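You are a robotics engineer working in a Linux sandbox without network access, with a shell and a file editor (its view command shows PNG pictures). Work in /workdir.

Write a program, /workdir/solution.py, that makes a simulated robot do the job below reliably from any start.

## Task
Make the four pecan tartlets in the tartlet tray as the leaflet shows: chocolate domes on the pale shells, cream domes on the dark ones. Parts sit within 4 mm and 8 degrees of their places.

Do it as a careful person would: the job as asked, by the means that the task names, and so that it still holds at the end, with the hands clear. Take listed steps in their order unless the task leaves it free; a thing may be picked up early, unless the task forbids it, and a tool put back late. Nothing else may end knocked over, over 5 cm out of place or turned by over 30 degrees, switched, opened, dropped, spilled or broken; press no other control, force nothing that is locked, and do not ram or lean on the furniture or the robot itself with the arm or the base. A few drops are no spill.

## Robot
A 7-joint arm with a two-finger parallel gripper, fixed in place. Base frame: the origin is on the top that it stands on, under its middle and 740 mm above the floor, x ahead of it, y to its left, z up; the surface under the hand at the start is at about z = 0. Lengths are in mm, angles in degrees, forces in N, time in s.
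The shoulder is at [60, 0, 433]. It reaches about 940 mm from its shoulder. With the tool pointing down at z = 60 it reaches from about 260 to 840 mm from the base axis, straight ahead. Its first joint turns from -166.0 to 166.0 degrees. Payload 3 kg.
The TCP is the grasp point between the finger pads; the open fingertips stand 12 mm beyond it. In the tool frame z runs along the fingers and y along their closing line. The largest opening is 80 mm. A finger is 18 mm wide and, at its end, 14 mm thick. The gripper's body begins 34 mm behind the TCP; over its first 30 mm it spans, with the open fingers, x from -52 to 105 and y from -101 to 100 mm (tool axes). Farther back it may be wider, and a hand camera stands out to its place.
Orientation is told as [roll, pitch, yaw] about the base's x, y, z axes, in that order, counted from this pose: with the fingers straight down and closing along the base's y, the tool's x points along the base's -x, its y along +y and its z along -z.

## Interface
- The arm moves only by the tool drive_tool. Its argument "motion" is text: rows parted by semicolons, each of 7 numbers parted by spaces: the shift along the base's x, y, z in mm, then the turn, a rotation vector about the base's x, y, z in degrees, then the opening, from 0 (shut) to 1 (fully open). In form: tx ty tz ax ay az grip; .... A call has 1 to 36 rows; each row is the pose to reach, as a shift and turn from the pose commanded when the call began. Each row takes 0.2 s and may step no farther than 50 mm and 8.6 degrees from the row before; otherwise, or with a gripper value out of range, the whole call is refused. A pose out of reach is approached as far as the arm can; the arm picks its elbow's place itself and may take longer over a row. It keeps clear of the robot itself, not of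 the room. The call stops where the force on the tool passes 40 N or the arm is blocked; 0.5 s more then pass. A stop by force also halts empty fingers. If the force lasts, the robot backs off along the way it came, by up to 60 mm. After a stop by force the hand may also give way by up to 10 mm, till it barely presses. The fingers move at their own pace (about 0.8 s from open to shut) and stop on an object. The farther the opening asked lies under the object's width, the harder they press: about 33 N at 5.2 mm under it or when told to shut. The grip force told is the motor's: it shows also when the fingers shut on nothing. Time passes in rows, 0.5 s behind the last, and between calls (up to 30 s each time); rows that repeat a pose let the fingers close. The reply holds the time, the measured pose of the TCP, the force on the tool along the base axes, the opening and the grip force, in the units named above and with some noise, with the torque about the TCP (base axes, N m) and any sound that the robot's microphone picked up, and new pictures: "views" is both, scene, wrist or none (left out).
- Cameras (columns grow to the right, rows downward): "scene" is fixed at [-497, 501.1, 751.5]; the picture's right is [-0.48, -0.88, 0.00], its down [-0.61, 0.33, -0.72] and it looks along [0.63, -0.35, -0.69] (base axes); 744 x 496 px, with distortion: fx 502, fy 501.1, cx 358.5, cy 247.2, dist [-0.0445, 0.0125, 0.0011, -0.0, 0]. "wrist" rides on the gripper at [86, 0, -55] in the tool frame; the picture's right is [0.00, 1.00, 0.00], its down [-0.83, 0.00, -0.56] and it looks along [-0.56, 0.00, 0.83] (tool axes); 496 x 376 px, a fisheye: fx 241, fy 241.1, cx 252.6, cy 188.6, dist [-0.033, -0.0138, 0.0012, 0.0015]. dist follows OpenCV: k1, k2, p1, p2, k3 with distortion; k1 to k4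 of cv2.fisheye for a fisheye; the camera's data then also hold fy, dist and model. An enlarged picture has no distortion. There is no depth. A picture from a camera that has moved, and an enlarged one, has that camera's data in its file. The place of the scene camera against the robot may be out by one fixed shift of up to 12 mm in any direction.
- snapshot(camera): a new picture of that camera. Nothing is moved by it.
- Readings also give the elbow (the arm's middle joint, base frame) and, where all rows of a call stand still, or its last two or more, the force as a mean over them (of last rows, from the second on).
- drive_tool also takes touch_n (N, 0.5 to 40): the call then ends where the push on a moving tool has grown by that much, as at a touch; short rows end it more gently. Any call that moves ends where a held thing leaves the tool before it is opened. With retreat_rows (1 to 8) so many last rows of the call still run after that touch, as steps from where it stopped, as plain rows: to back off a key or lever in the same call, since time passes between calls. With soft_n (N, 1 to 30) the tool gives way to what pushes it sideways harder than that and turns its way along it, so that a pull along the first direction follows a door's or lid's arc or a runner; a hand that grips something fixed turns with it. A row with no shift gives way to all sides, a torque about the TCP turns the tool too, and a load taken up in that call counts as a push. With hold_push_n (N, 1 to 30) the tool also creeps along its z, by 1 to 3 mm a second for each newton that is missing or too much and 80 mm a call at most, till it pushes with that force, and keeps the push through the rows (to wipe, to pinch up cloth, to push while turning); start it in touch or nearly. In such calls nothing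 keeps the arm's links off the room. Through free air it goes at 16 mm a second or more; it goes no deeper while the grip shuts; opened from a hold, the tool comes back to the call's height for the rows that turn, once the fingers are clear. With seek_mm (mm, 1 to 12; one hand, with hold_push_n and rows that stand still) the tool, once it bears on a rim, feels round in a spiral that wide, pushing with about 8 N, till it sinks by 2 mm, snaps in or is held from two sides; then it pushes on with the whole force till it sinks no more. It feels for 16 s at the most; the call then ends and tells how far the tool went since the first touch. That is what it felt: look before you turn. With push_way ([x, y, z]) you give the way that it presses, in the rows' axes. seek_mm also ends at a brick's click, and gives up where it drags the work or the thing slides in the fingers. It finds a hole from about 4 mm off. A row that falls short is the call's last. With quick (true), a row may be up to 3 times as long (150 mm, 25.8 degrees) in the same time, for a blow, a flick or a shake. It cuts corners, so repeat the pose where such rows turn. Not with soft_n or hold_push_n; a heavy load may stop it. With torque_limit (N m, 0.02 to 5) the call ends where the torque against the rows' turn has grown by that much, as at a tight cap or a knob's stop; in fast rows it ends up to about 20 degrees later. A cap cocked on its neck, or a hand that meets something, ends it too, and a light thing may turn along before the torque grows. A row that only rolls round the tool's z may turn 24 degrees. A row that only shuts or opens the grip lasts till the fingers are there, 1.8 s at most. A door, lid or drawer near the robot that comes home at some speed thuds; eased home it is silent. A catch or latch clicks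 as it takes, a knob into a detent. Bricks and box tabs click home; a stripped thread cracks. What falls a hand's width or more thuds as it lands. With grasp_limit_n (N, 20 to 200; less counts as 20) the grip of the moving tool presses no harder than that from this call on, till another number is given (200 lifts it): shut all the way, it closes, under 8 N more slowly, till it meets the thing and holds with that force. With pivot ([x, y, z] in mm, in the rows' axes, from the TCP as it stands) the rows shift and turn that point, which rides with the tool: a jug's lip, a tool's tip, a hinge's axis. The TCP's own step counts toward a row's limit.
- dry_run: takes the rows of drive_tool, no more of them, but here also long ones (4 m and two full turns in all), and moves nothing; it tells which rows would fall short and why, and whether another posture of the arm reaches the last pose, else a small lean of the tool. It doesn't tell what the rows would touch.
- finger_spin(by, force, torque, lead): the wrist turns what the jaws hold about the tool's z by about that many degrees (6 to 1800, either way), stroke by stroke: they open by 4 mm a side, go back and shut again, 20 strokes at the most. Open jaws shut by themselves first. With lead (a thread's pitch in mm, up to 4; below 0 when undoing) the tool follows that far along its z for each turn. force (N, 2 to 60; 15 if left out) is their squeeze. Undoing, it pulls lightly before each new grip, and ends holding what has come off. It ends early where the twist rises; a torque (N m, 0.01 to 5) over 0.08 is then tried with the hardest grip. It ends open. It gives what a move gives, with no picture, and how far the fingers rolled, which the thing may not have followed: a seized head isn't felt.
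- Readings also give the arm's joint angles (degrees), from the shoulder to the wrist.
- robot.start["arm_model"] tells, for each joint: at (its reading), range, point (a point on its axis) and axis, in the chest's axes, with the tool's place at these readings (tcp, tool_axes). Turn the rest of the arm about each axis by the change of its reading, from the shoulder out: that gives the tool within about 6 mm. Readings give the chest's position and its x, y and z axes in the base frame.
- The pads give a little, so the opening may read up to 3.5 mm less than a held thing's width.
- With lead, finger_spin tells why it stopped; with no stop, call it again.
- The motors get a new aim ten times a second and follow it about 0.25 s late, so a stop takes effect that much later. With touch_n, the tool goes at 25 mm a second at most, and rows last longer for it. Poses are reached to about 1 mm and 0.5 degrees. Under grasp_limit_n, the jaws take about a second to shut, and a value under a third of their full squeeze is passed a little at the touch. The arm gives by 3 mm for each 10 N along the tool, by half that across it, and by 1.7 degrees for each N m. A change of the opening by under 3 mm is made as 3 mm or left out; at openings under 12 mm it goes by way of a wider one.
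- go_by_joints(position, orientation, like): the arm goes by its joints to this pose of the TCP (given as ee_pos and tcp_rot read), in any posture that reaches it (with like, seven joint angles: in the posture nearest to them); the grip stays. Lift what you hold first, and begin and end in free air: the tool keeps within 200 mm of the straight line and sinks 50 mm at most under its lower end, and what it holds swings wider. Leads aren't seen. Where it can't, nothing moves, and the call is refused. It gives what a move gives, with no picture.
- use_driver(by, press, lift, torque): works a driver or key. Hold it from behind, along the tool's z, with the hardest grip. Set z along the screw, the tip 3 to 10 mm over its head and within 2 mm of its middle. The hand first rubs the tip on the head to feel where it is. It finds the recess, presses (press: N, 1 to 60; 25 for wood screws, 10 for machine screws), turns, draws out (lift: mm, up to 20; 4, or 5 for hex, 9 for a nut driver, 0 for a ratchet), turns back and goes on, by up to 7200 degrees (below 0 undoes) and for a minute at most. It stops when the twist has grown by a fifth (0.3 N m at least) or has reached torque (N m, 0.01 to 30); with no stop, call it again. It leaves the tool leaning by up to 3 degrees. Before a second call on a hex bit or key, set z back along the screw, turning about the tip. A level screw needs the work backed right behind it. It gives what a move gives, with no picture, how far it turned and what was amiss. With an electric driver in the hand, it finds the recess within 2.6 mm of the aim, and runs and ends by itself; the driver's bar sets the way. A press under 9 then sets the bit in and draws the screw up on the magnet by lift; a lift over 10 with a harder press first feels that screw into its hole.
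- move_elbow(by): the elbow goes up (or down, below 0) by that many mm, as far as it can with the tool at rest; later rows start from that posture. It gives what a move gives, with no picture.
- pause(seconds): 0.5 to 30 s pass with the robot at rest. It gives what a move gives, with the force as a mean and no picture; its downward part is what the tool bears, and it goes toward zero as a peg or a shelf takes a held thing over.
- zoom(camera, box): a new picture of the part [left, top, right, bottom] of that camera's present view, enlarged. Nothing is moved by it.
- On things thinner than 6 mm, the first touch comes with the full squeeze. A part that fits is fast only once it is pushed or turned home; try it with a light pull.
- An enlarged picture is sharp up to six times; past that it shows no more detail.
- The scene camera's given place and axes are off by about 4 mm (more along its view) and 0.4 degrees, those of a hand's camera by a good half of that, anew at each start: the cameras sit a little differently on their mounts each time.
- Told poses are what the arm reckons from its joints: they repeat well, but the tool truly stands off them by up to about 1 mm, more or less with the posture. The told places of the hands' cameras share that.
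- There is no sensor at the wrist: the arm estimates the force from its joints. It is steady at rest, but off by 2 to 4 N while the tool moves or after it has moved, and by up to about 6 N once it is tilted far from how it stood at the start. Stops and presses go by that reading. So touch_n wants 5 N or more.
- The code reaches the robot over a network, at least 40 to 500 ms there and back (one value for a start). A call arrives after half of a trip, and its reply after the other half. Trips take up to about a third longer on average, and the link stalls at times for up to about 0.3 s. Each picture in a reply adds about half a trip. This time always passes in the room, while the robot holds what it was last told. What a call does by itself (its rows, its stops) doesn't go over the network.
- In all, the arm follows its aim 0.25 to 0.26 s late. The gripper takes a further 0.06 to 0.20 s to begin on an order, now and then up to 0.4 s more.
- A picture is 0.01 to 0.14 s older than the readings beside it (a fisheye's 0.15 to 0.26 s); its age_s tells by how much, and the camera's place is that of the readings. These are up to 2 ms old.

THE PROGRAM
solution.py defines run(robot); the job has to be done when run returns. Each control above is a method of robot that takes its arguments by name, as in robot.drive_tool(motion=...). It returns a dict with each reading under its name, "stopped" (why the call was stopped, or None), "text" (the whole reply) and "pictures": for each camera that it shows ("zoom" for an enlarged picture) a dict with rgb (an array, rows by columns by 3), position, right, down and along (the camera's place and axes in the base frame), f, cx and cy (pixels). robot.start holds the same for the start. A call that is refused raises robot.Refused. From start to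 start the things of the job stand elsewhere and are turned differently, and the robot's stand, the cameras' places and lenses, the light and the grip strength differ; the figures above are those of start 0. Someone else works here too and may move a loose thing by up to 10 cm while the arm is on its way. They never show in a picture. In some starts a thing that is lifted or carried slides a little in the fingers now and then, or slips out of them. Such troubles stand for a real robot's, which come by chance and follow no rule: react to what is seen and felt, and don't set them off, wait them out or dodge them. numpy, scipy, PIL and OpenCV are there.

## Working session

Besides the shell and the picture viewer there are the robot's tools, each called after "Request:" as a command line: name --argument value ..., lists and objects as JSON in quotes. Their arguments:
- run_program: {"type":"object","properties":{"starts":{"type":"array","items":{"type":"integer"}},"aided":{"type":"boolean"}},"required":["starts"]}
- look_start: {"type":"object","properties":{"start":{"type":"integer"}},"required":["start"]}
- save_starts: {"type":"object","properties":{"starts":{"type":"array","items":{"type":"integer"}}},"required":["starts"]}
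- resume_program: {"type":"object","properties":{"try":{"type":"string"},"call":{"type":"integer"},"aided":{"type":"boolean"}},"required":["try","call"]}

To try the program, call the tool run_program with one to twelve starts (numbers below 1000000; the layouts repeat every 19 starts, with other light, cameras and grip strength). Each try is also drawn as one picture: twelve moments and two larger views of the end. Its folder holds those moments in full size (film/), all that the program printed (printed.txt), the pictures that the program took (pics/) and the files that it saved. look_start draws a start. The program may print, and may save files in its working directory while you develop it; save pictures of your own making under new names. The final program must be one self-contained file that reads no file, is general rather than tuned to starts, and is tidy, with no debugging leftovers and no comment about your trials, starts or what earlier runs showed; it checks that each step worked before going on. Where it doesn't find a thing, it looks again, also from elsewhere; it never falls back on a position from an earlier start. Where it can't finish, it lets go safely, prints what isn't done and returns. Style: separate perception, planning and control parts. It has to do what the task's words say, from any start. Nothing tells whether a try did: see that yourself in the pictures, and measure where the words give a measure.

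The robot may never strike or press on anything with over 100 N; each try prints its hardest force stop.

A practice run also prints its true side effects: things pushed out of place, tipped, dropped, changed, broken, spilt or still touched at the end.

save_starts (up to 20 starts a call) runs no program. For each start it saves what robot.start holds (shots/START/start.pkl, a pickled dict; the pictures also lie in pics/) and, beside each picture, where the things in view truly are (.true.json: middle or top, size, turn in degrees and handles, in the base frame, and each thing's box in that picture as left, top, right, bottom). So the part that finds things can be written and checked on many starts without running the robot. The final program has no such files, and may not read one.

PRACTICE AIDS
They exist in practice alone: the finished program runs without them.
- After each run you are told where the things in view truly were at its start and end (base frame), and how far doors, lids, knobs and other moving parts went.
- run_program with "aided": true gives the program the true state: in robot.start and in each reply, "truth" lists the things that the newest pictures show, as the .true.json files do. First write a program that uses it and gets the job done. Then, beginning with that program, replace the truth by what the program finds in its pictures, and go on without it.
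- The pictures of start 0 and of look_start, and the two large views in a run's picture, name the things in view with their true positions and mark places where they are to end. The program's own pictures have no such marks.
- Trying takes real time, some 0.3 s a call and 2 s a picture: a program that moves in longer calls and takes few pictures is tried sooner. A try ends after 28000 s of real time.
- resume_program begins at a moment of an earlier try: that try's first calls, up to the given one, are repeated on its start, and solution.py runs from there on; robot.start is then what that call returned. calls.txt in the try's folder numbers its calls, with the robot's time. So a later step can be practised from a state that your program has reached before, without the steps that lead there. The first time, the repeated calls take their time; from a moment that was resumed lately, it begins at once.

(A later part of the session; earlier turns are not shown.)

```bash
cd /workdir && cat dev/p0_head.py dev/p1_see.py
```

```text
"""Assemble four pecan tartlets in the tartlet tray, in the order of the leaflet.

Lengths are in mm, angles in degrees and forces in N, in the robot's base frame.
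The parts of this file: models of the things, perception, planning, control, and the job.
"""
import copy
import itertools
from dataclasses import dataclass, field, replace

import cv2
import numpy as np
from scipy import ndimage
from scipy.linalg import block_diag
from scipy.optimize import least_squares
from scipy.spatial.transform import Rotation

# ----------------------------------------------------------------------------------------------
# Geometry and models of the things
# ----------------------------------------------------------------------------------------------

UP = np.array([0.0, 0.0, 1.0])
TOOL_DOWN = np.diag([-1.0, 1.0, -1.0])


def unit(vectors):
    return vectors / np.maximum(np.linalg.norm(vectors, axis=-1, keepdims=True), 1e-9)


def turn(axes, angles):
    return Rotation.from_euler(axes, angles, degrees=True).as_matrix()


def angle_between(a, b):
    return np.degrees(np.arccos(np.clip(np.sum(unit(a) * unit(b), axis=-1), -1, 1)))


def circle(count):
    angles = np.arange(count) * 2 * np.pi / count
    return np.stack([np.cos(angles), np.sin(angles), np.zeros(count)], axis=1)


class Pose:
    """A rigid placement: origin p and axes R (as columns)."""

    def __init__(self, p=(0, 0, 0), R=None):
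        self.p = np.array(p, float)
        self.R = np.eye(3) if R is None else np.array(R, float)

    def __matmul__(self, other):
        return Pose(self.apply(other.p), self.R @ other.R)

    def apply(self, points):
        return np.asarray(points, float) @ self.R.T + self.p

    def local(self, points):
        return (np.asarray(points, float) - self.p) @ self.R

    def inverse(self):
        return Pose(-self.p @ self.R, self.R.T)

    def shifted(self, shift):
        return Pose(self.p + shift, self.R)

    def nudged(self, step):
        """The pose after a shift step[:3] and a turn step[3:] about its own origin."""
        return Pose(self.p + step[:3], Rotation.from_rotvec(step[3:], degrees=True).as_matrix() @ self.R)

    def swung(self, pivot, rotation):
        """The pose after a turn, given as a rotation vector, about a point."""
        return Pose(pivot).nudged(np.r_[0, 0, 0, rotation]) @ self.shifted(-pivot)

    def step_to(self, other):
        return np.r_[other.p - self.p, Rotation.from_matrix(other.R @ self.R.T).as_rotvec(degrees=True)]

    def distance(self, other):
        return float(np.linalg.norm(other.p - self.p))

    def angle(self, other):
        return float(np.linalg.norm(self.step_to(other)[3:]))

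    @property
    def tilt(self):
        return float(angle_between(self.R[:, 2], UP))

    @property
    def yaw(self):
        return float(np.degrees(np.arctan2(self.R[1, 0], self.R[0, 0])))


def upright(p, yaw=0.0):
    return Pose(p, turn("z", yaw))


class Box:
    """A block between two corners in the frame of a pose."""

    def __init__(self, low, high, pose=None):
        low, high = np.minimum(low, high), np.maximum(low, high)
        self.pose = (pose or Pose()) @ Pose((low + high) / 2)
        self.half = (high - low) / 2

    def distance(self, points):
        beyond = np.abs(self.pose.local(points)) - self.half
        return np.linalg.norm(np.maximum(beyond, 0), axis=-1) + np.minimum(beyond.max(axis=-1), 0)

    def hides(self, eye, points):
        start = self.pose.local(eye)
        way = self.pose.local(points) - start
        way = np.where(np.abs(way) < 1e-6, 1e-6, way)
        a, b = (-self.half - start) / way, (self.half - start) / way
        enter, leave = np.minimum(a, b).max(axis=-1), np.maximum(a, b).min(axis=-1)
        return (enter < leave) & (enter < 1) & (leave > 0)


class Column:
    """An upright cylinder that stands on the table."""

    def __init__(self, centre, radius, top):
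        self.centre, self.radius, self.top = np.array(centre[:2], float), radius, top

    def distance(self, points):
        side = np.linalg.norm(points[..., :2] - self.centre, axis=-1) - self.radius
        above = points[..., 2] - self.top
        return np.hypot(np.maximum(side, 0), np.maximum(above, 0)) + np.minimum(np.maximum(side, above), 0)

    def hides(self, eye, points):
        way = points - eye
        low = np.clip((self.top - eye[2]) / np.minimum(way[..., 2], -1e-6), 0, None)
        nearest = way[..., :2] @ (self.centre - eye[:2]) / np.maximum(np.sum(way[..., :2] ** 2, axis=-1), 1e-6)
        share = np.clip(nearest, np.minimum(low, 1), 1)[..., None]
        return (low < 1) & (np.linalg.norm(eye[:2] + share * way[..., :2] - self.centre, axis=-1) < self.radius)


class Solid:
    """A convex part whose origin is the middle of its underside.

    It is given by round rings (radius, height) or by blunt ovals (half length, half width, height),
    and may bear marks on its top.
    """

    def __init__(self, rings, edge, bluntness=0.0, marks=None):
        self.marks, self.backdrops = marks, []
        self.round = len(rings[0]) == 2
        self.radius = max(ring[0] for ring in rings)
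        self.half_width = max(ring[-2] for ring in rings)
        self.height = rings[-1][-1]
        self.edge = np.array(edge, float)
        section = np.sign(circle(60)) * np.abs(circle(60)) ** (1 - bluntness)
        self.points = np.vstack([section * [ring[0], ring[-2], 0] + ring[-1] * UP for ring in rings])

    def against(self, backdrops):
        """The same solid with other edges where blocks show behind it: (block, edge), the farthest first."""
        other = copy.copy(self)
        other.backdrops = backdrops
        return other

    def edges(self, eye, points):
        """The edge to expect at points just outside the silhouette."""
        edges, behind = np.broadcast_to(self.edge, points.shape), points + 80 * unit(points - eye)
        for block, edge in self.backdrops:
            edges = np.where(block.hides(eye, behind)[..., None], edge, edges)
        return edges

    def silhouette(self, eye):
        """Points round the solid as seen from an eye in its frame, and the directions along and out at each."""
        along = unit(self.points.mean(axis=0) - eye)
        right = unit(np.cross(along, np.eye(3)[np.argmin(np.abs(along))]))
        plane = np.array([right, np.cross(along, right)])
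        rays = self.points - eye
        flat = rays @ plane.T / (rays @ along)[:, None]
        hull = cv2.convexHull(np.float32(flat * 1000), returnPoints=False)[:, 0]
        hull = np.r_[hull, hull[0]]
        length = np.r_[0, np.cumsum(np.linalg.norm(np.diff(flat[hull], axis=0), axis=1))]
        at = np.linspace(0, length[-1], 96, endpoint=False)
        points = np.stack([np.interp(at, length, column) for column in self.points[hull].T], axis=1)
        tangents = np.roll(points, -1, axis=0) - np.roll(points, 1, axis=0)
        out = unit(np.cross(tangents, points - eye))
        return points, tangents, out * np.sign(np.sum(out * (points - self.points.mean(axis=0)), axis=1))[:, None]

    def outline(self, pose, eye):
        """The silhouette and the marks that show, with the edge to expect at each point."""
        points, tangents, out = self.silhouette(pose.local(eye))
        outline = points, tangents, out, self.edges(eye, pose.apply(points + 0.5 * out))
        if self.marks and angle_between(pose.local(eye) - self.height / 2 * UP, UP) < 50:
            return [np.concatenate(pair) for pair in zip(outline, self.marks)]
        return outline


class Drawing:
    """Flat convex patches, each given by its corners and by how its colour differs from that around it."""

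    def __init__(self, patches, spacing):
        rows = []
        for corners, edge in patches:
            corners = np.array(corners, float)
            for a, b in zip(corners, np.roll(corners, -1, axis=0)):
                out = unit(np.cross(b - a, UP))
                out *= np.sign(out @ (a - corners.mean(axis=0)))
                shares = np.linspace(0, 1, int(np.linalg.norm(b - a) / spacing) + 2)[1:-1]
                rows += [(a + share * (b - a), b - a, out, edge) for share in shares]
        self.samples = [np.array(column, float) for column in zip(*rows)]

    def outline(self, pose, eye):
        return self.samples


def rectangle(left, right, near, far, z=0.0):
    return [(left, near, z), (right, near, z), (right, far, z), (left, far, z)]


# Colours are (log brightness, log red over blue, log green over magenta). An edge is told by weights
# on the colour just inside less the colour just outside.
TRAY_HALF = (90.0, 101.0)
TRAY_TOP = 15.0
TRAY_COLOUR = (-0.55, -0.5, 0.15)
WELLS = ((-45, 56), (45, 56), (-45, -34), (45, -34))
BRIDGE_WIDTH = 41.0  # as two fingers feel it that stand in neighbouring wells


class TrayShape(Drawing):
    """The tray's top: its rim, its wells and its label, which lies along the side at -y."""

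    def __init__(self):
        x, y = TRAY_HALF
        super().__init__([(rectangle(-x, x, -y, y, TRAY_TOP), (0, -1.5, 2.0)),
                          (rectangle(-80.4, 80.4, -96.5, -73.7, TRAY_TOP), (0.5, 1.0, -1.0))]
                         + [((*well, TRAY_TOP) + 27.5 * circle(26), (-1.0, 0, 0)) for well in WELLS], spacing=6)

    def outline(self, pose, eye):
        """Without the stretches of the rim where a side of the tray shows."""
        points, _, out, _ = self.samples
        on_rim = np.any(np.abs(points[:, :2]) > np.array(TRAY_HALF) - 0.1, axis=1)
        clear = ~on_rim | (np.sum(out * (pose.local(eye) - points), axis=1) < 0)
        return [column[clear] for column in self.samples]


@dataclass(frozen=True, eq=False)
class Kind:
    name: str
    shape: Solid
    colour: tuple       # against the table
    patch: float        # radius of the patch of that colour
    spread: tuple       # of the colour and of that radius, from view to view
    grips: tuple        # (turn of the closing line from the part's y, width between the pads)
    tip_height: float   # of the fingertips over the part's underside
    hold_height: float  # of the line where the pads bear
    seat: float         # height of the underside in the finished tartlet
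    tip_limit: float    # how far over the seat the fingertips have to stay


SHELL_RINGS = [(23.3, 0), (28.1, 18), (28.1, 19)]
FILLING_RINGS = [(20.3, 0), (23.8, 13.5), (22.6, 15)]
DOME_RINGS = [(20.4, 0), (21.1, 1), (21.1, 9), (20.7, 11), (20.3, 13), (19, 15), (17.6, 16.5), (13, 18)]
GLOSSY_DOME_RINGS = [(radius - 0.4, height) for radius, height in DOME_RINGS]  # its rim mirrors the backdrop
PECAN_RINGS = [(13.8, 7.7, 0), (15.7, 9.7, 2), (16.3, 10, 4.5), (14.5, 9.5, 7), (11.3, 5.3, 9), (8.8, 2.4, 10)]
PECAN_RIDGE = [np.array(column, float) for column in zip(*(
    ((x, 2.3 * side, 7.3), (1, 0, 0), (0, side, 0), (0.6, 0, 0)) for x in range(-11, 12, 2) for side in (-1, 1)))]

SHELL = dict(grips=((0, 57),), tip_height=10.5, hold_height=18, seat=7.5, tip_limit=9)
DOME = dict(grips=((0, 42),), tip_height=3.5, hold_height=8, seat=26, tip_limit=2)
PALE_SHELL = Kind("pale shell", Solid(SHELL_RINGS, (0, 1.0, 0)),
                  (-0.39, 0.76, 0.10), 29.5, (0.28, 0.13, 0.025, 2.0), **SHELL)
DARK_SHELL = Kind("dark shell", Solid(SHELL_RINGS, (-0.4, 1.0, -1.5)),
                  (-1.22, 0.43, -0.09), 28.0, (0.25, 0.11, 0.025, 2.0), **SHELL)
FILLING = Kind("filling disc", Solid(FILLING_RINGS, (0, 1.0, 0)),
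               (-0.48, 0.92, 0.06), 24.5, (0.25, 0.19, 0.04, 2.0),
               grips=((0, 47.3),), tip_height=10, hold_height=14, seat=11.5, tip_limit=16)
CREAM_DOME = Kind("cream dome", Solid(DOME_RINGS, (0.3, 3.0, 3.0)),
                  (0.17, 0.20, 0.04), 19.6, (0.2, 0.055, 0.02, 2.2), **DOME)
CHOCOLATE_DOME = Kind("chocolate dome", Solid(GLOSSY_DOME_RINGS, (-0.8, 0, -2.0)),
                      (-1.0, 0.15, -0.08), 17.0, (0.22, 0.07, 0.02, 3.2), **DOME)
PECAN = Kind("pecan half", Solid(PECAN_RINGS, (-0.3, 1.0, -1.5), 0.25, PECAN_RIDGE),
             (-1.0, 0.65, -0.13), 11.0, (0.25, 0.13, 0.028, 2.0),
             grips=((0, 20.4), (90, 32.8)), tip_height=0.8, hold_height=4, seat=44, tip_limit=0.8)
KINDS = (PALE_SHELL, DARK_SHELL, FILLING, CREAM_DOME, CHOCOLATE_DOME, PECAN)

# The leaflet's tartlets, from the bottom up, by their wells in the tray's frame; pecans lie along its x.
DARK_TARTLET = (DARK_SHELL, FILLING, CREAM_DOME, PECAN)
PALE_TARTLET = (PALE_SHELL, FILLING, CHOCOLATE_DOME, PECAN)
LAYERS = len(DARK_TARTLET)
RECIPE = dict(zip(WELLS, (DARK_TARTLET, PALE_TARTLET, PALE_TARTLET, DARK_TARTLET)))

TRAY = TrayShape()
BOARD_TOP = 6.0
RAIL_TOP = 14.0
RAIL_LENGTH = 300.0  # it bears the pecans, evenly spaced

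# The leaflet's frame lies on its sheet, in the middle of the lower edge, with y up the sheet.
LEAFLET_SLOPE = 60.0
LEAFLET_PANELS = (rectangle(80, 172, 16, 124),
                  [(-93, 42, 0), (7, 24, 0), (46, 108, 0), (-53, 125, 0)],
                  [(-194, 180, 0), (-125, 166, 0), (-103, 226, 0), (-171, 234, 0)])
LEAFLET = Drawing([(panel, (-0.3, -1.0, 1.0)) for panel in LEAFLET_PANELS], spacing=8)

# The robot's own stand: plate, pedestal, first link and post.
ARM_AXIS = np.array([60.0, 0.0, 0.0])
STAND = (Box((-200, -131, 70), (147.5, 216, 100)), Column((0, 0), 105, 70),
         Column(ARM_AXIS, 64, 480), Column((-160, 172), 32, 1500))
SELF_GUARD = Column(ARM_AXIS, 91, 200)  # where the robot will not take its hand


@dataclass(eq=False)
class Part:
    kind: Kind
    pose: Pose
    doubtful: bool = False
    face_down: bool = False
    setbacks: list = field(default_factory=list)  # the tool's poses where a step with this part failed

    @property
    def middle(self):
        return self.pose.apply(self.kind.shape.height / 2 * UP)

    @property
    def overturned(self):
        return self.face_down or self.pose.tilt > 60

    def rolled(self, angle):
        """The part's pose after a turn about its length."""
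        return self.pose.swung(self.middle, angle * self.pose.R[:, 0])

    def column(self, wider=0.0, lower=0.0):
        top = self.pose.apply(self.kind.shape.points)[:, 2].max()
        return Column(self.middle, self.kind.shape.radius + wider, top - lower)


def leaflet_blocks(pose):
    foot = upright(pose.p, pose.yaw)
    return [Box((-214, -2, -8), (214, 310, 4), pose), Box((-160, 70, 0), (160, 195, 110), foot)]


def azimuth(point):
    return np.degrees(np.arctan2(point[..., 1] - ARM_AXIS[1], point[..., 0] - ARM_AXIS[0]))


def reach(point):
    return np.linalg.norm((point - ARM_AXIS)[..., :2], axis=-1)


def around_arm(radius, angle, z):
    return ARM_AXIS + turn("z", angle) @ [radius, 0, z]


# ----------------------------------------------------------------------------------------------
# Perception
# ----------------------------------------------------------------------------------------------

def hand_blocks(tool, opening):
    """What the hand hides from its own camera."""
    blocks = [Box((-40, -110, -100), (27, 110, -30), tool)]
    for side in (-1, 1):
        inner = side * (opening / 2 - 1.5)
< truncated lines 353-463 >
...t = 0.0   # the same for the last view that shows any of it
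    share: float = 0.0    # share of the outline that the best view shows

    @property
    def merit(self):
        return self.support * min(self.share + 0.3, 1)


def fit_pose(views, shape, guess, leeway, axes=np.eye(3), spans=(6, 6, 4, 4, 2.5, 2.5, 1.5, 1.5, 1.5)):
    """Fit a shape's outline to the views. Leeway tells how far it may be from the guess (shift and turn, in some axes).

    Each view may show the thing slightly askew (a shift) and bloomed (all edges too far out).
    """
    pose, flaws = guess, np.zeros((len(views), 4))
    slack = np.ravel([view.camera.distance(guess) * np.array([view.play] * 3 + [0.0015]) for view in views])
    firmness = block_diag(axes.T, axes.T, np.eye(len(slack))) / np.r_[leeway, slack][:, None]
    for span in spans:
        edges = {i: Edges(view, shape, pose.shifted(flaws[i, :3]), span) for i, view in enumerate(views)}
        edges = {i: found for i, found in edges.items() if found.count > 5}
        if not edges:
            return Fit(guess)
        for _ in range(2):
            rows, wanted = [firmness], [-firmness @ np.r_[guess.step_to(pose), flaws.ravel()]]
            for i, found in edges.items():
                offsets, slopes = found.equations(pose.shifted(flaws[i, :3]), flaws[i, 3], span)
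                rows.append(np.hstack([slopes[:, :6], np.kron(np.eye(len(views))[i], slopes[:, [0, 1, 2, 6]])]))
                wanted.append(-offsets)
            step = np.linalg.lstsq(np.vstack(rows), np.concatenate(wanted), rcond=None)[0]
            pose, flaws = pose.nudged(step[:6]), flaws + step[6:].reshape(-1, 4)
    agreeing = [found.agreeing(pose.shifted(flaws[i, :3]), flaws[i, 3]) for i, found in edges.items()]
    return Fit(pose, np.concatenate(agreeing).mean(), agreeing[-1].mean(), max(found.share for found in edges.values()))


ON_TABLE = np.array([30, 30, 0.05, 0.02, 0.02, 20])


def sweep(view, shape, guess, span):
    """The level shifts and turns of a shape at which its outline meets the most edges, each at another place."""
    ticks = np.arange(-span, span + 1, 2.0)
    shifts = np.stack(np.meshgrid(ticks, ticks, [0]), axis=-1).reshape(-1, 1, 3)
    found = []
    for yaw in (0,) if shape.round else range(0, 180, 15):
        pose = Pose(guess.p, turn("z", yaw) @ guess.R)
        points, _, out = shape.silhouette(pose.local(view.camera.p))
        inner, outer = (pose.apply(points + side * out) + shifts for side in (-2, 2))
        steps = view.sample(view.project(inner)) - view.sample(view.project(outer))
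        scores = np.clip(np.sum(steps * shape.edges(view.camera.p, outer), axis=-1), 0, 0.25).mean(axis=1)
        found += [(scores[index], pose.shifted(shifts[index, 0])) for index in np.argsort(-scores)[:12]]
    poses = []
    for _, pose in sorted(found, key=lambda entry: -entry[0]):
        if all(pose.distance(other) > 5 or pose.angle(other) > 20 for other in poses):
            poses.append(pose)
    return poses[:3]


def fit_part(views, shape, guess, shift, tilt):
    """Fit a part that should lie within about that shift and tilt of the guess, but may have moved or tipped more."""
    leeway = np.array([shift, shift, shift, tilt, tilt, 0.01 if shape.round else 15])
    best = fit_pose(views, shape, guess, leeway)
    if best.merit < 0.8:
        steps = [np.zeros(6), np.r_[-6 * UP, 0, 0, 0]] + [np.r_[0, 0, 0, way] for way in 18 * circle(4)]
        swept = sweep(views[-1], shape, guess, 10 + 2 * shift)
        starts = [start.nudged(step) for start in (guess, swept[0]) for step in steps] + swept[1:]
        other = max((fit_pose(views, shape, start, leeway) for start in starts[1:]), key=lambda fit: fit.merit)
        if other.merit > best.merit + 0.1:
            return other
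    return best


def fit_load(view, shape, guess, tool):
    """Fit a part between the pads, which let it slide and turn only a little."""
    middle = Pose(guess.apply(shape.height / 2 * UP), tool.R)

    def attempt(move):
        fit = fit_pose([view], shape, middle @ move @ middle.inverse() @ guess, np.array([1.5, 0.5, 1.5, 3, 4, 3]), tool.R)
        return fit if fit.pose.distance(guess) < 9 and fit.pose.angle(guess) < 22 else Fit(guess)

    held = attempt(Pose())
    if held.support > 0.9:
        return held
    moves = [Pose((x, 0, z)) for x, z in ((-4, 0), (4, 0), (0, 4), (-4, 4), (4, 4))]
    moves += [Pose().nudged(np.r_[0, 0, 0, way @ tool.R]) for way in 16 * circle(8)]
    other = max(map(attempt, moves), key=lambda fit: fit.support)
    return other if other.support > max(held.support + 0.15, 0.7) else held


def markings(view, shape, pose):
    """The fine light and shade within a part's outline, at fixed points of the part."""
    middle = shape.height / 2 * UP
    points = pose.apply(middle + np.linspace(0.15, 0.75, 7)[:, None, None] * (shape.points - middle))
    scale = view.focal[0] / view.camera.distance(pose)
    fine, broad = (cv2.GaussianBlur(view.colours[..., 0], (0, 0), blur * scale) for blur in (0.4, 1.2))
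    return cv2.remap(fine - broad, np.float32(view.project(points)), None, cv2.INTER_LINEAR).ravel()


def shows_smooth_side(views, pose):
    """Whether a pecan shows its smooth side instead of its grooves; None if no view is from over it."""
    grid = pose.apply(np.stack(np.meshgrid(np.arange(-9, 10), np.arange(-6, 6.1, 0.5), [8.0]), axis=-1)[:, :, 0])
    reliefs = [np.abs(np.diff(view.sample(view.project(grid))[..., 0].mean(axis=1))).sum() for view in views
               if angle_between(view.camera.p - pose.p, pose.R[:, 2]) < 45 and view.sees(grid).all()]
    return max(reliefs) < 0.55 if reliefs else None


def fit_pecan(views, shape, part, shift, tilt):
    """Fit a pecan that may lie on any of its long sides, and tell whether it is face down."""
    fit = fit_part(views, shape, part.rolled(180 * part.face_down), shift, tilt)
    if fit.merit < 0.7 or part.pose.tilt > 60:
        level = Part(PECAN, upright(part.middle - shape.height / 2 * UP, part.pose.yaw))
        others = [fit_part(views, shape, level.rolled(angle), shift, tilt) for angle in (0, 90, 180, 270)]
        fit = max([fit] + [other for other in others if other.merit > 0.8], key=lambda candidate: (
            candidate.merit + 0.05 * (candidate is fit) - abs((candidate.pose.tilt + 45) % 90 - 45) / 150))
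    face_down = fit.pose.tilt > 120
    fit.pose = Part(PECAN, fit.pose).rolled(180 * face_down)
    smooth = shows_smooth_side(views, fit.pose) if fit.latest > 0.5 else None
    return fit, face_down if smooth is None else smooth


def shape_against(kind, backdrops):
    """A kind's shape with the edges that it has before blocks of some colours, which it shades."""
    return kind.shape.against([(block, unit((np.subtract(kind.colour, colour) + [0.5, 0, 0]) * [0.5, 1, 2]))
                               for block, colour in backdrops])


def find_mount(views, tray):
    """The camera's true place against its told one: that for which the views agree on one level tray.

    None if they do not agree.
    """
    corners = rectangle(-TRAY_HALF[0], TRAY_HALF[0], -TRAY_HALF[1], TRAY_HALF[1], TRAY_TOP)
    fits = [fit_pose([view], TRAY, tray, np.array([8, 8, 8, 1, 1, 2]), spans=(9, 6, 4, 3, 2, 1.5)) for view in views]
    sightings = [(view.told, view.camera.local(fit.pose.apply(corners))) for view, fit in zip(views, fits)
                 if fit.support > 0.75 and fit.share > 0.5]
    if len(sightings) < 3:
        return None

    def misfits(guess):
        mount, places = Pose().nudged(guess[:6]), upright([*guess[6:8], 0], guess[8]).apply(corners)
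        errors = [(told @ mount).apply(points) - places for told, points in sightings]
        return np.r_[guess[:3] / 8, guess[3:6] / 0.6, np.ravel(errors)]

    best = least_squares(misfits, np.r_[np.zeros(6), tray.p[:2], tray.yaw])
    return Pose().nudged(best.x[:6]) if np.abs(best.fun[6:]).max() < 3 else None


def table_colour(views):
    """The colour of the table and the boards, which fill the brighter half of the views."""
    colours = np.concatenate([view.colours[20:240:4, 60:-60:4].reshape(-1, 3) for view in views])
    return np.median(colours[colours[:, 0] > np.percentile(colours[:, 0], 60)], axis=0)


def is_teal(colours, table):
    return (colours[..., 1] < table[1] - 0.17) & (colours[..., 2] > table[2] + 0.05)


class Plan:
    """A view redrawn as seen from straight above, for things at one level."""

    def __init__(self, view, z, centre, half, cell):
        ticks = np.arange(-half, half, cell)
        self.points = np.stack(np.meshgrid(centre[0] + ticks, centre[1] + ticks, [z]), axis=-1)[:, :, 0]
        self.colours = view.sample(view.project(self.points))
        coarse = np.uint8(view.sees(self.points[2::4, 2::4]))
        self.seen = cv2.resize(coarse, self.points.shape[:2], interpolation=cv2.INTER_NEAREST) > 0


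def find_leaflet(views, table):
    """The leaflet's pose, from its teal pictures; None if it is not in the views."""
    points, _, out, _ = LEAFLET.samples
    probes = np.concatenate([points[::2] - 7 * out[::2], points[::2] + 7 * out[::2]])
    signs = np.repeat([1.0, -1.0], len(probes) // 2)
    middles = [np.mean(panel, axis=0) for panel in LEAFLET_PANELS[:2]]
    slopes = [turn("xz", [LEAFLET_SLOPE, yaw]) for yaw in range(0, 360, 4)]
    guesses = []
    for view in views:
        mask = cv2.morphologyEx(np.uint8(is_teal(view.colours, table)), cv2.MORPH_CLOSE, np.ones((3, 3)))
        _, _, stats, centres = cv2.connectedComponentsWithStats(mask)
        for index in np.argsort(-stats[1:, cv2.CC_STAT_AREA])[:4] + 1:
            for middle in middles:
                spot = view.on_plane(centres[index], (slopes[0] @ middle)[2])
                guesses += [Pose(spot - R @ middle, R) for R in slopes]
    if not guesses:
        return None
    places = np.array([guess.apply(probes) for guess in guesses])
    scores = sum((is_teal(view.sample(view.project(places)), table) & view.sees(places)) @ signs for view in views)
    fits = [fit_pose(views, LEAFLET, guesses[index], ON_TABLE, spans=(14, 10, 7, 5, 4))
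            for index in np.argsort(-scores)[:3]]
    best = max(fits, key=lambda fit: fit.support)
    return best.pose if best.support > 0.35 else None


def find_tray(views, table):
    """The tray's pose, with the label telling which way round it lies; None if it is not in the views."""
    cell = 4
    plans = [Plan(view, TRAY_TOP, ARM_AXIS, 880, cell) for view in views]
    teal = sum(plan.seen & is_teal(plan.colours, table) for plan in plans)
    mask = np.uint8(teal > 0.5 * sum(plan.seen for plan in plans))
    contours, _ = cv2.findContours(cv2.morphologyEx(mask, cv2.MORPH_OPEN, np.ones((2, 2))),
                                   cv2.RETR_EXTERNAL, cv2.CHAIN_APPROX_SIMPLE)
    if not contours:
        return None
    centre, _, yaw = cv2.minAreaRect(max(contours, key=lambda contour: cv2.contourArea(cv2.convexHull(contour))))
    middle = np.r_[plans[0].points[0, 0, :2] + np.array(centre) * cell, 0]
    fits = [fit_pose(views, TRAY, upright(middle, yaw + quarter), ON_TABLE, spans=(16, 12, 8, 6, 4, 3))
            for quarter in (0, 90, 180, 270)]
    best = max(fits, key=lambda fit: fit.support)
    return upright([*best.pose.p[:2], 0], best.pose.yaw) if best.support > 0.6 and best.share > 0.6 else None


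@dataclass
class Spot:
    """A patch in one view that may be a part."""
    place: np.ndarray
    yaw: float
    misfits: np.ndarray  # for each kind
    weight: float


def find_spots(view, table, centre, half, known=()):
    """Patches of a part's size that are warmer or darker than what they lie on, apart from some known blocks."""
    cell = 2
    plan = Plan(view, 15.0, centre, half, cell)
    teal = is_teal(plan.colours, table)
    plain = np.where((plan.seen & ~teal)[..., None], plan.colours - table, 0)
    levels = np.array([60, 200, 200])
    ground = cv2.medianBlur(np.uint8(np.clip(plain[1::3, 1::3] * levels + 128, 0, 255)), 27)
    ground = (cv2.resize(np.float32(ground), plain.shape[:2]) - 128) / levels
    contrast = plain - ground
    darkness = np.maximum(-contrast[..., 0], 0)
    mask = (contrast[..., 1] > 0.12 + 0.25 * darkness) | (darkness - 6 * contrast[..., 2] > 0.75)
    mask = ndimage.binary_fill_holes(cv2.morphologyEx(np.uint8(mask), cv2.MORPH_CLOSE, np.ones((3, 3))))
    for block in known:
        mask[mask] = ~block.hides(view.camera.p, plan.points[mask])
    depth = cv2.distanceTransform(np.uint8(mask), cv2.DIST_L2, cv2.DIST_MASK_PRECISE) * cell
    smooth = cv2.GaussianBlur(depth, (0, 0), 2)
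    peaks = (smooth == ndimage.maximum_filter(smooth, 21)) & (depth > 6) & (depth < 36) & (ground[..., 0] > -0.45)
    spots, span = [], 28
    for row, column in np.argwhere(peaks[span:-span, span:-span]) + span:
        window = np.s_[row - span:row + span + 1, column - span:column + span + 1]
        offsets = (plan.points[window] - plan.points[row, column])[..., :2]
        away = np.linalg.norm(offsets, axis=-1)
        radius = depth[window][away < 5].max()
        ring = (away > radius + 12) & (away < radius + 19)
        if not plan.seen[window][away < radius + 4].all() or mask[window][ring].mean() > 0.45:
            continue
        colour = np.median(contrast[window][away < 0.75 * radius], axis=0)
        body = offsets[mask[window] & (away < max(radius + 3, 21))]
        long_way = np.linalg.eigh(np.cov(body.T))[1][:, 1]
        misfits = [np.sum((np.r_[colour - kind.colour, radius - kind.patch] / kind.spread) ** 2) for kind in KINDS]
        place = plan.points[row, column] + np.r_[body.mean(axis=0), 0]
        sight = view.camera.p - place
        if min(misfits) < 18:
            spots.append(Spot(place, np.degrees(np.arctan2(long_way[1], long_way[0])), np.array(misfits),
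                              (sight[2] / (sight @ sight)) ** 3))
    return spots


def find_parts(views, table, centre, half, known=()):
    """The parts in a square of the table on which the views agree."""
    groups = []
    spots = [spot for view in views for spot in find_spots(view, table, centre, half, known)]
    for spot in sorted(spots, key=lambda spot: -spot.weight):
        group = next((g for g in groups if np.linalg.norm(g[0].place - spot.place) < 22), None)
        if group is None:
            groups.append([spot])
        else:
            group.append(spot)
    parts = []
    for group in groups:
        weights = [spot.weight for spot in group]
        place = np.average([spot.place for spot in group], axis=0, weights=weights)
        misfits = np.average([spot.misfits for spot in group], axis=0, weights=weights)
        kind = KINDS[np.argmin(misfits)]
        witnesses = sum(view.sees(place + 40 * circle(8)).all() for view in views)
        if 2 * len(group) >= witnesses:
            foot = RAIL_TOP if kind is PECAN else BOARD_TOP / 2
            parts.append(Part(kind, upright([*place[:2], foot], group[0].yaw), doubtful=misfits.min() > 9))
    return parts
```

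```bash
cd /workdir && sed -n 1,130p dev/p1_see.py
```

```text
# ----------------------------------------------------------------------------------------------
# Perception
# ----------------------------------------------------------------------------------------------

def hand_blocks(tool, opening):
    """What the hand hides from its own camera."""
    blocks = [Box((-40, -110, -100), (27, 110, -30), tool)]
    for side in (-1, 1):
        inner = side * (opening / 2 - 1.5)
        blocks.append(Box((-11, inner, -8), (11, inner + side * 19, 13.5), tool))
        blocks.append(Box((-13, inner + side * 3, -40), (13, inner + side * 31, -5), tool))
    return blocks


class View:
    """A picture with its camera. The camera's frame has x to the right, y down and z along the view."""

    def __init__(self, picture, mount, blocks):
        self.told = Pose(picture["position"], np.transpose([picture[key] for key in ("right", "down", "along")]))
        self.camera = self.told @ mount
        self.blocks = list(blocks)
        self.play = 0.004  # how far the view may be off, as a share of the distance
        self.focal = np.array([picture["f"], picture.get("fy", picture["f"])], float)
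        self.centre = np.array([picture["cx"], picture["cy"]], float)
        self.fisheye = picture["dist"] if picture.get("model") == "fisheye" else None
        self.size = np.array(picture["rgb"].shape[1::-1])
        red, green, blue = cv2.split(np.log(cv2.GaussianBlur(np.float32(picture["rgb"]), (0, 0), 0.7) + 8))
        self.colours = cv2.merge([(red + green + blue) / 3, red - blue, green - (red + blue) / 2])

    def _bent(self, angle):
        return 1 + sum(k * angle ** (2 * n + 2) for n, k in enumerate(self.fisheye))

    def project(self, points, camera=None):
        local = (camera or self.camera).local(points)
        if self.fisheye is None:
            scale = 1 / np.maximum(local[..., 2], 1.0)
        else:
            off_axis = np.maximum(np.hypot(local[..., 0], local[..., 1]), 1e-6)
            angle = np.minimum(np.arctan2(off_axis, local[..., 2]), 1.5)
            scale = angle * self._bent(angle) / off_axis
        return local[..., :2] * scale[..., None] * self.focal + self.centre

    def on_plane(self, pixel, z):
        """Where the ray through a pixel meets the level z."""
        flat = (np.asarray(pixel, float) - self.centre) / self.focal
        if self.fisheye is not None:
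            angle = bent = np.linalg.norm(flat)
            for _ in range(10):
                angle = bent / self._bent(angle)
            flat = unit(flat) * np.tan(min(angle, 1.5))
        ray = self.camera.R @ np.r_[flat, 1]
        return self.camera.p + ray * (z - self.camera.p[2]) / min(ray[2], -1e-3)

    def sees(self, points):
        pixels = self.project(points)
        seen = np.all((pixels > 3) & (pixels < self.size - 4), axis=-1)
        seen &= angle_between(points - self.camera.p, self.camera.R[:, 2]) < 56
        for block in self.blocks:
            seen &= ~block.hides(self.camera.p, points)
        return seen

    def sample(self, pixels):
        """Colours at a two-dimensional array of pixel places."""
        return cv2.remap(self.colours, np.float32(pixels), None, cv2.INTER_LINEAR, borderMode=cv2.BORDER_REPLICATE)


class Edges:
    """The picture's edges that lie nearest to the outline of a shape at a pose."""

    STEPS = 24

    def __init__(self, view, shape, pose, span):
        points, tangents, out, weights = shape.outline(pose, view.camera.p)
        seen = view.sees(pose.apply(points))
        self.view, self.points, self.share = view, points[seen], seen.mean()
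        self.count = int(seen.sum())
        if not self.count:
            return
        pixels = view.project(pose.apply(self.points))
        along = unit(view.project(pose.apply(self.points + 0.1 * unit(tangents[seen]))) - pixels)
        self.normals = along[:, ::-1] * [1, -1]
        outward = view.project(pose.apply(self.points + 0.1 * out[seen])) - pixels
        self.normals *= np.sign(np.sum(self.normals * outward, axis=1))[:, None]
        self.pixels_per_mm = view.focal[0] / np.linalg.norm(pose.apply(self.points) - view.camera.p, axis=1)
        step = np.maximum(1.4 * span * self.pixels_per_mm / self.STEPS, 0.35)
        ticks = np.arange(-self.STEPS, self.STEPS + 1)
        lines = pixels[:, None] + (ticks * step[:, None])[..., None] * self.normals[:, None]
        profile = np.mean([view.sample(lines + side * (along * step[:, None])[:, None]) for side in (-3, 0, 3)], axis=0)
        fall = -ndimage.gaussian_filter1d(profile, 2.0, axis=1, order=1, mode="nearest") * 5.0
        score = np.einsum("ntc,nc->nt", fall, weights[seen])
        score = np.maximum(score, 0) + 0.25 * np.abs(fall[..., 0])
        best = np.clip(np.argmax(score * np.exp(-0.5 * (ticks / (0.7 * self.STEPS)) ** 2), axis=1), 1, 2 * self.STEPS - 1)
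        before, peak, after = (score[np.arange(self.count), best + k] for k in (-1, 0, 1))
        fine = np.clip(0.5 * (before - after) / np.minimum(before - 2 * peak + after, -1e-6), -1, 1)
        self.found = pixels + ((ticks[best] + fine) * step)[:, None] * self.normals
        self.strength = np.clip((peak - 0.03) / 0.12, 0, 1)
        self.blur = np.maximum(0.25, 0.5 / self.pixels_per_mm)

    def offsets(self, pose):
        """How far, in mm, the found edges lie outside the outline at this pose."""
        pixels = self.view.project(pose.apply(self.points))
        return np.sum((self.found - pixels) * self.normals, axis=1) / self.pixels_per_mm

    def equations(self, pose, bloom, span):
        """The offsets and how they change with the pose and the bloom, weighted so that stray edges count little."""
        offsets = self.offsets(pose)
        slopes = [(self.offsets(pose.nudged(step)) - offsets) / 0.01 for step in 0.01 * np.eye(6)]
        width = np.maximum(0.25 * span, 1.5 * self.blur)
        trust = np.sqrt(self.strength) / (1 + ((offsets - bloom) / width) ** 2) / np.hypot(self.blur, 0.1 * span) / 3
        return (offsets - bloom) * trust, np.stack([*slopes, -np.ones(self.count)], axis=1) * trust[:, None]

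    def agreeing(self, pose, bloom):
        return (np.abs(self.offsets(pose) - bloom) < 0.3 + 2 * self.blur) & (self.strength > 0.2)


@dataclass
class Fit:
    pose: Pose
    support: float = 0.0  # share of the visible outline that was found in the pictures
    latest: float = 0.0   # the same for the last view that shows any of it
    share: float = 0.0    # share of the outline that the best view shows

    @property
    def merit(self):
        return self.support * min(self.share + 0.3, 1)


def fit_pose(views, shape, guess, leeway, axes=np.eye(3), spans=(6, 6, 4, 4, 2.5, 2.5, 1.5, 1.5, 1.5)):
    """Fit a shape's outline to the views. Leeway tells how far it may be from the guess (shift and turn, in some axes).
```

```bash
cd /workdir && sed -n 1,330p dev/p2_plan.py
```

```text
# ----------------------------------------------------------------------------------------------
# Planning
# ----------------------------------------------------------------------------------------------

FULLY_OPEN = 80.0
FINGER_PLAY = 14.0    # how much wider than a part the fingers stand while they go round it
CARRY_LEVEL = 36.0    # just over the loose parts
EMPTY_LEVEL = 42.0
SURVEY_HEIGHT = 400.0
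SURVEY_ANGLES = (-100, -58, -16, 26, 68, 110)
SURVEY_TOURS = ((380, 0), (330, 21), (420, -21))  # radius, and shift of the angles
ROLL_LEAN = -50       # of the hand as it takes a pecan to roll it
ROLL_ANGLE = 78       # as far as the hand can then swing over the table
ROLL_OVER_END = ((-16, 15.0), (-7, 14.3), (1, 10.8))  # the way of its middle from there: onward, and over the table
CAMERA = Pose((86, 0, -55), turn("xz", [-34, 90]))


def tool_axes(yaw, lean):
    """The tool pointing down, with its wrist leaning towards the camera's side."""
    return turn("yz", [-lean, yaw]) @ TOOL_DOWN


class Kinematics:
    """The arm's joints, for many postures at once."""

    def __init__(self, start):
        model = start["arm_model"]
        chest = Pose(start["chest position"], np.transpose(start["chest axes"]))
        self.rest = np.array(model["at"], float)
        self.low, self.high = np.transpose(model["range"])
        self.points = chest.apply(model["point"])
        self.axes = unit(np.array(model["axis"]) @ chest.R.T)
        self.tool = chest @ Pose(model["tcp"], np.transpose(model["tool_axes"]))
        self.crosses = [np.cross(np.eye(3), axis) for axis in self.axes]

    def forward(self, joints):
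        """The tool's place and axes, and each joint's point and axis."""
        angles = np.radians(joints - self.rest)[..., None, None]
        R, shift, points, axes = np.tile(np.eye(3), (len(joints), 1, 1)), 0, [], []
        for index, cross in enumerate(self.crosses):
            points.append(R @ self.points[index] + shift)
            axes.append(R @ self.axes[index])
            angle = angles[:, index]
            R = R @ (np.eye(3) + np.sin(angle) * cross + (1 - np.cos(angle)) * (cross @ cross))
            shift = points[-1] - R @ self.points[index]
        return R @ self.tool.p + shift, R @ self.tool.R, np.stack(points, axis=1), np.stack(axes, axis=1)

    def pose(self, joints):
        place, R, _, _ = self.forward(joints[None])
        return Pose(place[0], R[0])

    def room(self, joints):
        """How far each joint is from its ends."""
        return np.minimum(joints - self.low, self.high - joints)

    def solve(self, places, rotations, joints, free=np.ones(7), rounds=14):
        """The postures nearest to the given ones that reach these poses, and whether they do."""
        for _ in range(rounds):
            place, R, points, axes = self.forward(joints)
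            error = np.hstack([(places - place) / 300, np.cross(R, rotations, axis=1).sum(axis=2) / 2])
            slopes = np.concatenate([np.cross(axes, place[:, None] - points) / 300, axes], axis=2) * free[:, None]
            gram = slopes.transpose(0, 2, 1) @ slopes + 1e-3 * np.eye(6)
            step = np.degrees(slopes @ np.linalg.solve(gram, error[..., None]))[..., 0]
            joints = joints + step * 25 / np.maximum(np.abs(step).max(axis=1, keepdims=True), 25)
        middle = (self.low + self.high) / 2
        joints = middle + (joints - middle + 180) % 360 - 180
        return joints, (np.linalg.norm(error, axis=1) < 0.003) & (self.room(joints).min(axis=1) > 2.5)

    def postures(self, poses):
        """Postures for these tool poses, one for each roll of the forearm, and the index of each one's pose."""
        places, rotations = np.array([pose.p for pose in poses]), np.array([pose.R for pose in poses])
        rolls = [0, 20, 45] + ([75, 105, 130, 150] if reach(places).min() < 330 else [])
        rolls = np.unique(np.outer(rolls, [-1, 1]))
        index, roll = np.repeat(np.arange(len(poses)), len(rolls)), np.tile(rolls, len(poses))
        swing = azimuth(places - 200 * rotations[:, :, 2])[index]
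        yaw = np.degrees(np.arctan2(-rotations[:, 1, 0], -rotations[:, 0, 0]))[index]
        seeds = np.stack(np.broadcast_arrays(swing, 25, 0, 135, roll, 20, swing - yaw - roll), axis=1)
        joints, found = self.solve(places[index], rotations[index], seeds, free=np.arange(7) != 4, rounds=20)
        return joints[found], index[found]


def hand_spheres():
    """The hand and its camera as spheres (x, y, z, radius) in the tool's frame."""
    return np.array([(x, y, -46, 12) for x in (-8, 8) for y in np.linspace(-89, 89, 9)]
                    + [(0, y, -78, 30 - abs(y) / 13) for y in np.linspace(-78, 78, 5)]
                    + [(-41, y, z, 11) for y in (-10, 10) for z in (-61, -81)]
                    + [(x, y, z, 0) for x, z in ((96, -48), (110, -69)) for y in (-21, 0, 21)]
                    + [(93, -8, -66, 15), (93, 8, -66, 15), (55, 0, -88, 14)]
                    + [(0, 0, z, 47) for z in (-145, -190, -240)], float)


class Body:
    """The arm, the hand and what it holds, as spheres. The fingers open from a width by some play."""

    def __init__(self, kinematics, width, play=0.0, load=None, kind=None):
        self.kinematics, self.load = kinematics, load
        inner = (width + play) / 2
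        tips = [(x, side * y, 12, 0) for side in (-1, 1) for x in (-9, 9) for y in (width / 2, inner + 14)]
        tips += [(0, side * (inner + 10), -4, 11) for side in (-1, 1)]
        if load is not None:
            rings = kind.shape.points.reshape(-1, 60, 3)[[0, 1], ::5].reshape(-1, 3)
            tips += [(*point, 0) for point in load.apply(rings)]
        hand = np.vstack([hand_spheres(), [(0, side * (inner + 19), -24, 14) for side in (-1, 1)]])
        self.in_tool = np.vstack([tips, hand])[:, :3]
        self.radii = np.r_[np.array(tips)[:, 3], hand[:, 3] + 2, 80, 60, 50, 32, 32, 56, 50]
        self.floors = np.where(np.arange(len(self.radii)) < len(tips), 0.5, BOARD_TOP + 3)

    def centres(self, joints):
        place, R, points, axes = self.kinematics.forward(joints)
        wrist, along, aside = points[:, 4], axes[:, 4], axes[:, 5]
        arm = [points[:, 3]] + [wrist - back * along + out * aside
                                for back, out in ((220, 0), (180, 45), (120, 80), (70, 88), (0, 68), (0, 0))]
        return np.concatenate([place[:, None] + self.in_tool @ R.transpose(0, 2, 1), np.stack(arm, axis=1)], axis=1)


class Obstacles:
    """What the arm has to keep clear of: tall blocks, low things on the table, and the table."""

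    def __init__(self, blocks, things, level=0.0):
        self.blocks, self.things, self.level = blocks, things, level

    def intrusion(self, body, joints, extra=0.0):
        """How deep each posture reaches into the margins round the obstacles; extra widens them."""
        centres = body.centres(joints)
        bottoms = centres[..., 2] - body.radii
        depth = np.maximum(np.maximum(body.floors, self.level) + min(extra, 3) - bottoms, 0) ** 2
        for block in self.blocks:
            depth += np.maximum(9 + extra + body.radii - block.distance(centres), 0) ** 2
        low = bottoms < 65 + extra
        spots, radii = centres[low], np.broadcast_to(body.radii, low.shape)[low]
        depth[low] += sum(np.maximum(2 + extra + radii - thing.distance(spots), 0) ** 2 for thing in self.things)
        return np.sqrt(depth.sum(axis=1))


def hold_pose(kind, grip_turn, lean):
    """The tool's pose in a part's frame: tips as low as they may be, pads bearing well inside their edges."""
    sin, cos = np.sin(np.radians(abs(lean))), np.cos(np.radians(lean))
    inset = (kind.hold_height - kind.tip_height) / (sin + cos)
    x = min(abs(lean) / 20, 1) * (9 - inset)
    z = 12 - (kind.hold_height - kind.tip_height - (9 - x) * sin) / cos
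    R = tool_axes(grip_turn, lean)
    return Pose(kind.hold_height * UP - R @ [np.sign(lean) * x, 0, z], R)


def release_height(kind, hold):
    """How far over its seat a part in this hold is let go, so that the fingertips touch nothing."""
    corners = hold.apply([(x, y, 12) for x in (-9, 9) for y in (-kind.shape.radius, kind.shape.radius)])
    return max(0.5, kind.tip_limit - corners[:, 2].min())


@dataclass
class Stance:
    """A way to come at a part or a seat from above."""
    hold: Pose          # of the tool, in the frame of the part or the seat
    lift: float         # of the hover over that
    joints: np.ndarray  # at the hover
    cost: float
    width: float = 0.0


class World:
    """What is known to lie where, and what that leaves to do."""

    def __init__(self):
        self.leaflet, self.tray, self.loose = None, None, []
        self.layers = dict.fromkeys(WELLS, 0)
        self.offsets = {}      # by well and layer: how far a part was seen to sit off its seat
        self.trims = {}        # by well and layer: what to allow for after a part came to sit amiss
        self.sightings = []    # everywhere that a part has been seen
        self.vacated = []      # flat places from which one was taken
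        self.duds = []         # what was taken for a part, but was not there on a closer look
        self.rail = []
        self.tray_home = None  # where the tray stood before anyone pushed it

    def move_tray(self, pose):
        """Take over a new place of the tray, with all that lies on it."""
        for part in self.loose:
            if self.on_tray(part.middle):
                part.pose = pose @ self.tray.inverse() @ part.pose
        self.tray = pose

    def note_rail(self):
        """The pecans lie in a row on a rail. Where some are missing, it may go on at either end."""
        places = np.array([part.pose.p for part in self.loose if part.kind is PECAN])
        lines = [upright((a + b) / 2, np.degrees(np.arctan2(*(b - a)[1::-1]))) for a, b in itertools.combinations(places, 2)]
        rows = [(line, line.local(places)[np.abs(line.local(places)[:, 1]) < 6, 0]) for line in lines]
        rows = [(line, along) for line, along in rows if np.ptp(along) < RAIL_LENGTH - 50]
        if rows:
            line, along = max(rows, key=lambda row: (len(row[1]), np.ptp(row[1])))
            end = RAIL_LENGTH * 7 / 8
            self.rail = [Box((along.max() - end, -7, -RAIL_TOP), (along.min() + end, 7, -2), line)]

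    def seat(self, well, layer):
        return self.tray @ Pose((*well, RECIPE[well][layer].seat))

    def stack(self, well):
        return [Part(RECIPE[well][layer], self.seat(well, layer)) for layer in range(self.layers[well])]

    def stacked(self):
        return [part for well in WELLS for part in self.stack(well)]

    def foreseen(self, count):
        """The world as it will be with that many layers in each well."""
        later = copy.copy(self)
        later.layers, later.loose = dict.fromkeys(WELLS, count), []
        return later

    def bridges(self):
        """The stretches of the tray's top between two empty wells, each with its y from the one to the other."""
        empty = [np.array(well) for well in WELLS if not self.layers[well]]
        return [self.tray @ upright([*(a + b) / 2, TRAY_TOP], 90 * (a[1] == b[1]))
                for a, b in itertools.combinations(empty, 2) if any(a == b)]

    def well_at(self, point):
        return next((well for well in WELLS if np.linalg.norm(self.tray.local(point)[:2] - well) < 34), None)

    def stack_at(self, point):
        well = self.well_at(point)
        return self.stack(well) if well else []

    def on_tray(self, point):
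        return np.all(np.abs(self.tray.local(point)[:2]) < TRAY_HALF)

    def on_rail(self, point):
        return point[2] > RAIL_TOP + 3 and any(piece.distance(point * [1, 1, 0] + 5 * UP) < 0 for piece in self.rail)

    def fallen(self, pose):
        """Where a part would come to rest under a pose."""
        well, z = self.well_at(pose.p), TRAY_TOP if self.on_tray(pose.p) else BOARD_TOP / 2
        if well:
            z = RECIPE[well][min(self.layers[well], LAYERS - 1)].seat
        return upright([*pose.p[:2], z], pose.yaw)

    def settled(self, part):
        """The pose of a part, set square on what is under it if it seems level or is centred on a tartlet's flat top."""
        level, well = upright(part.middle - part.kind.shape.height / 2 * UP, part.pose.yaw), self.well_at(part.middle)
        if well and 1 < self.layers[well] < LAYERS and part.pose.tilt < 20 and level.distance(self.aim(well)) < 6:
            return self.fallen(level)
        z = level.p[2]
        if self.on_tray(level.p):
            z = max(z, self.fallen(level).p[2])
        else:
            z = next((top for top in (0, BOARD_TOP, RAIL_TOP) if abs(top - z) < 3), z)
        return upright([*level.p[:2], z], level.yaw) if part.pose.tilt < 4 else part.pose

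    def next_kind(self, well):
        return RECIPE[well][self.layers[well]]

    def open_wells(self):
        """The unfinished wells in working order, layer by layer.

        First come those whose part has got into them or onto the tray, then those next to the robot's plate.
        """
        def rank(well):
            places = [part.middle for part in self.loose if part.kind is self.next_kind(well)]
            return (self.layers[well], well not in map(self.well_at, places), not any(map(self.on_tray, places)),
                    STAND[0].distance(self.seat(well, 0).p))

        return sorted((well for well, count in self.layers.items() if count < LAYERS), key=rank)

    def lacks(self, kind):
        """Whether fewer loose parts of a kind are known than the tartlets still need."""
        needed = sum(RECIPE[well][count:].count(kind) for well, count in self.layers.items())
        return sum(part.kind is kind and not part.doubtful for part in self.loose) < needed

    def offset_under(self, well):
        return self.offsets.get((well, self.layers[well] - 1), np.zeros(3))

    def aim(self, well):
        """Where to set the next layer of a well: midway between its seat and the middle of the layer under it."""
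        layer = self.layers[well]
        return self.seat(well, layer) @ Pose(self.offset_under(well) / 2 + self.trims.get((well, layer), 0))

    def trim(self, well, part):
        """Aim a little against the way in which a part has missed its place."""
        miss = self.offset(well, part) - self.offset_under(well) / 2
        self.trims[well, self.layers[well]] = -miss / 2 if np.linalg.norm(miss) < 4.5 else 0

    def offset(self, well, part):
        return self.seat(well, self.layers[well]).local(part.middle) * [1, 1, 0]

    def fault(self, well, part):
        """In what a part differs from the next layer of a well; None if it sits there.

        The margin to what the task allows shrinks for a part that is hard to put right.
        """
        off, offset = self.seat(well, self.layers[well]).inverse() @ part.pose, self.offset(well, part)
        shift = max(np.linalg.norm(offset), np.linalg.norm(offset - self.offset_under(well)))
        askew = 0 if part.kind.shape.round else abs((off.yaw + 90) % 180 - 90)
        if part.overturned:
            return "lies overturned"
        limit = 3.8 if part.kind is FILLING else np.clip(2.6 + 0.3 * len(part.setbacks), 2.9, 3.8)
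        if shift > limit or abs(off.p[2]) > 5 or off.tilt > 7 or askew > 5:
            return f"sits {max(shift, abs(off.p[2])):.1f} mm and {max(off.tilt, askew):.0f} degrees off its place"
        return None

    def count_in(self, well, part):
        self.loose.remove(part)
        self.offsets[well, self.layers[well]] = self.offset(well, part)
        self.layers[well] += 1

    def choose(self, well):
        """The loose part to put in this well next, if one is known."""
        def rank(part):
            return (self.well_at(part.middle) != well, 2 * part.doubtful - 3 * self.on_tray(part.middle) + len(part.setbacks),
                    part.pose.distance(self.tray))

        return min((part for part in self.loose if part.kind is self.next_kind(well)), key=rank, default=None)

    def disbelieve(self, part):
        self.loose = [other for other in self.loose if other is not part]
        self.duds.append(copy.copy(part))

    def spare_places(self, kind):
        """Free, flat places where a part can be set down, those in easy reach first."""
        taken = np.array([part.middle for part in self.loose] + [self.tray.apply((*well, 0)) for well in WELLS])
        places = [place for place in self.vacated if np.linalg.norm(taken - place.p, axis=1).min() > 85]
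        return [upright(place.p, azimuth(place.p) + yaw) for place in sorted(places, key=lambda p: abs(reach(p.p) - 480))[:3]
                for yaw in ((0,) if kind.shape.round else (0, 90))]

    def revise(self, found, views, centre, half):
        """Take over what the views show of a square of the table; the stacks in the tray are watched apart."""
        def failures(part):
            return sum(dud.kind is part.kind and dud.pose.distance(part.pose) < 25 for dud in self.duds)

        found = [replace(part, doubtful=part.doubtful or failures(part) > 0) for part in found
                 if not self.stack_at(part.middle) and failures(part) + part.doubtful < 3]
        for known in list(self.loose):
            twin = next((p for p in found if p.kind is known.kind and p.pose.distance(known.pose) < 28), None)
```

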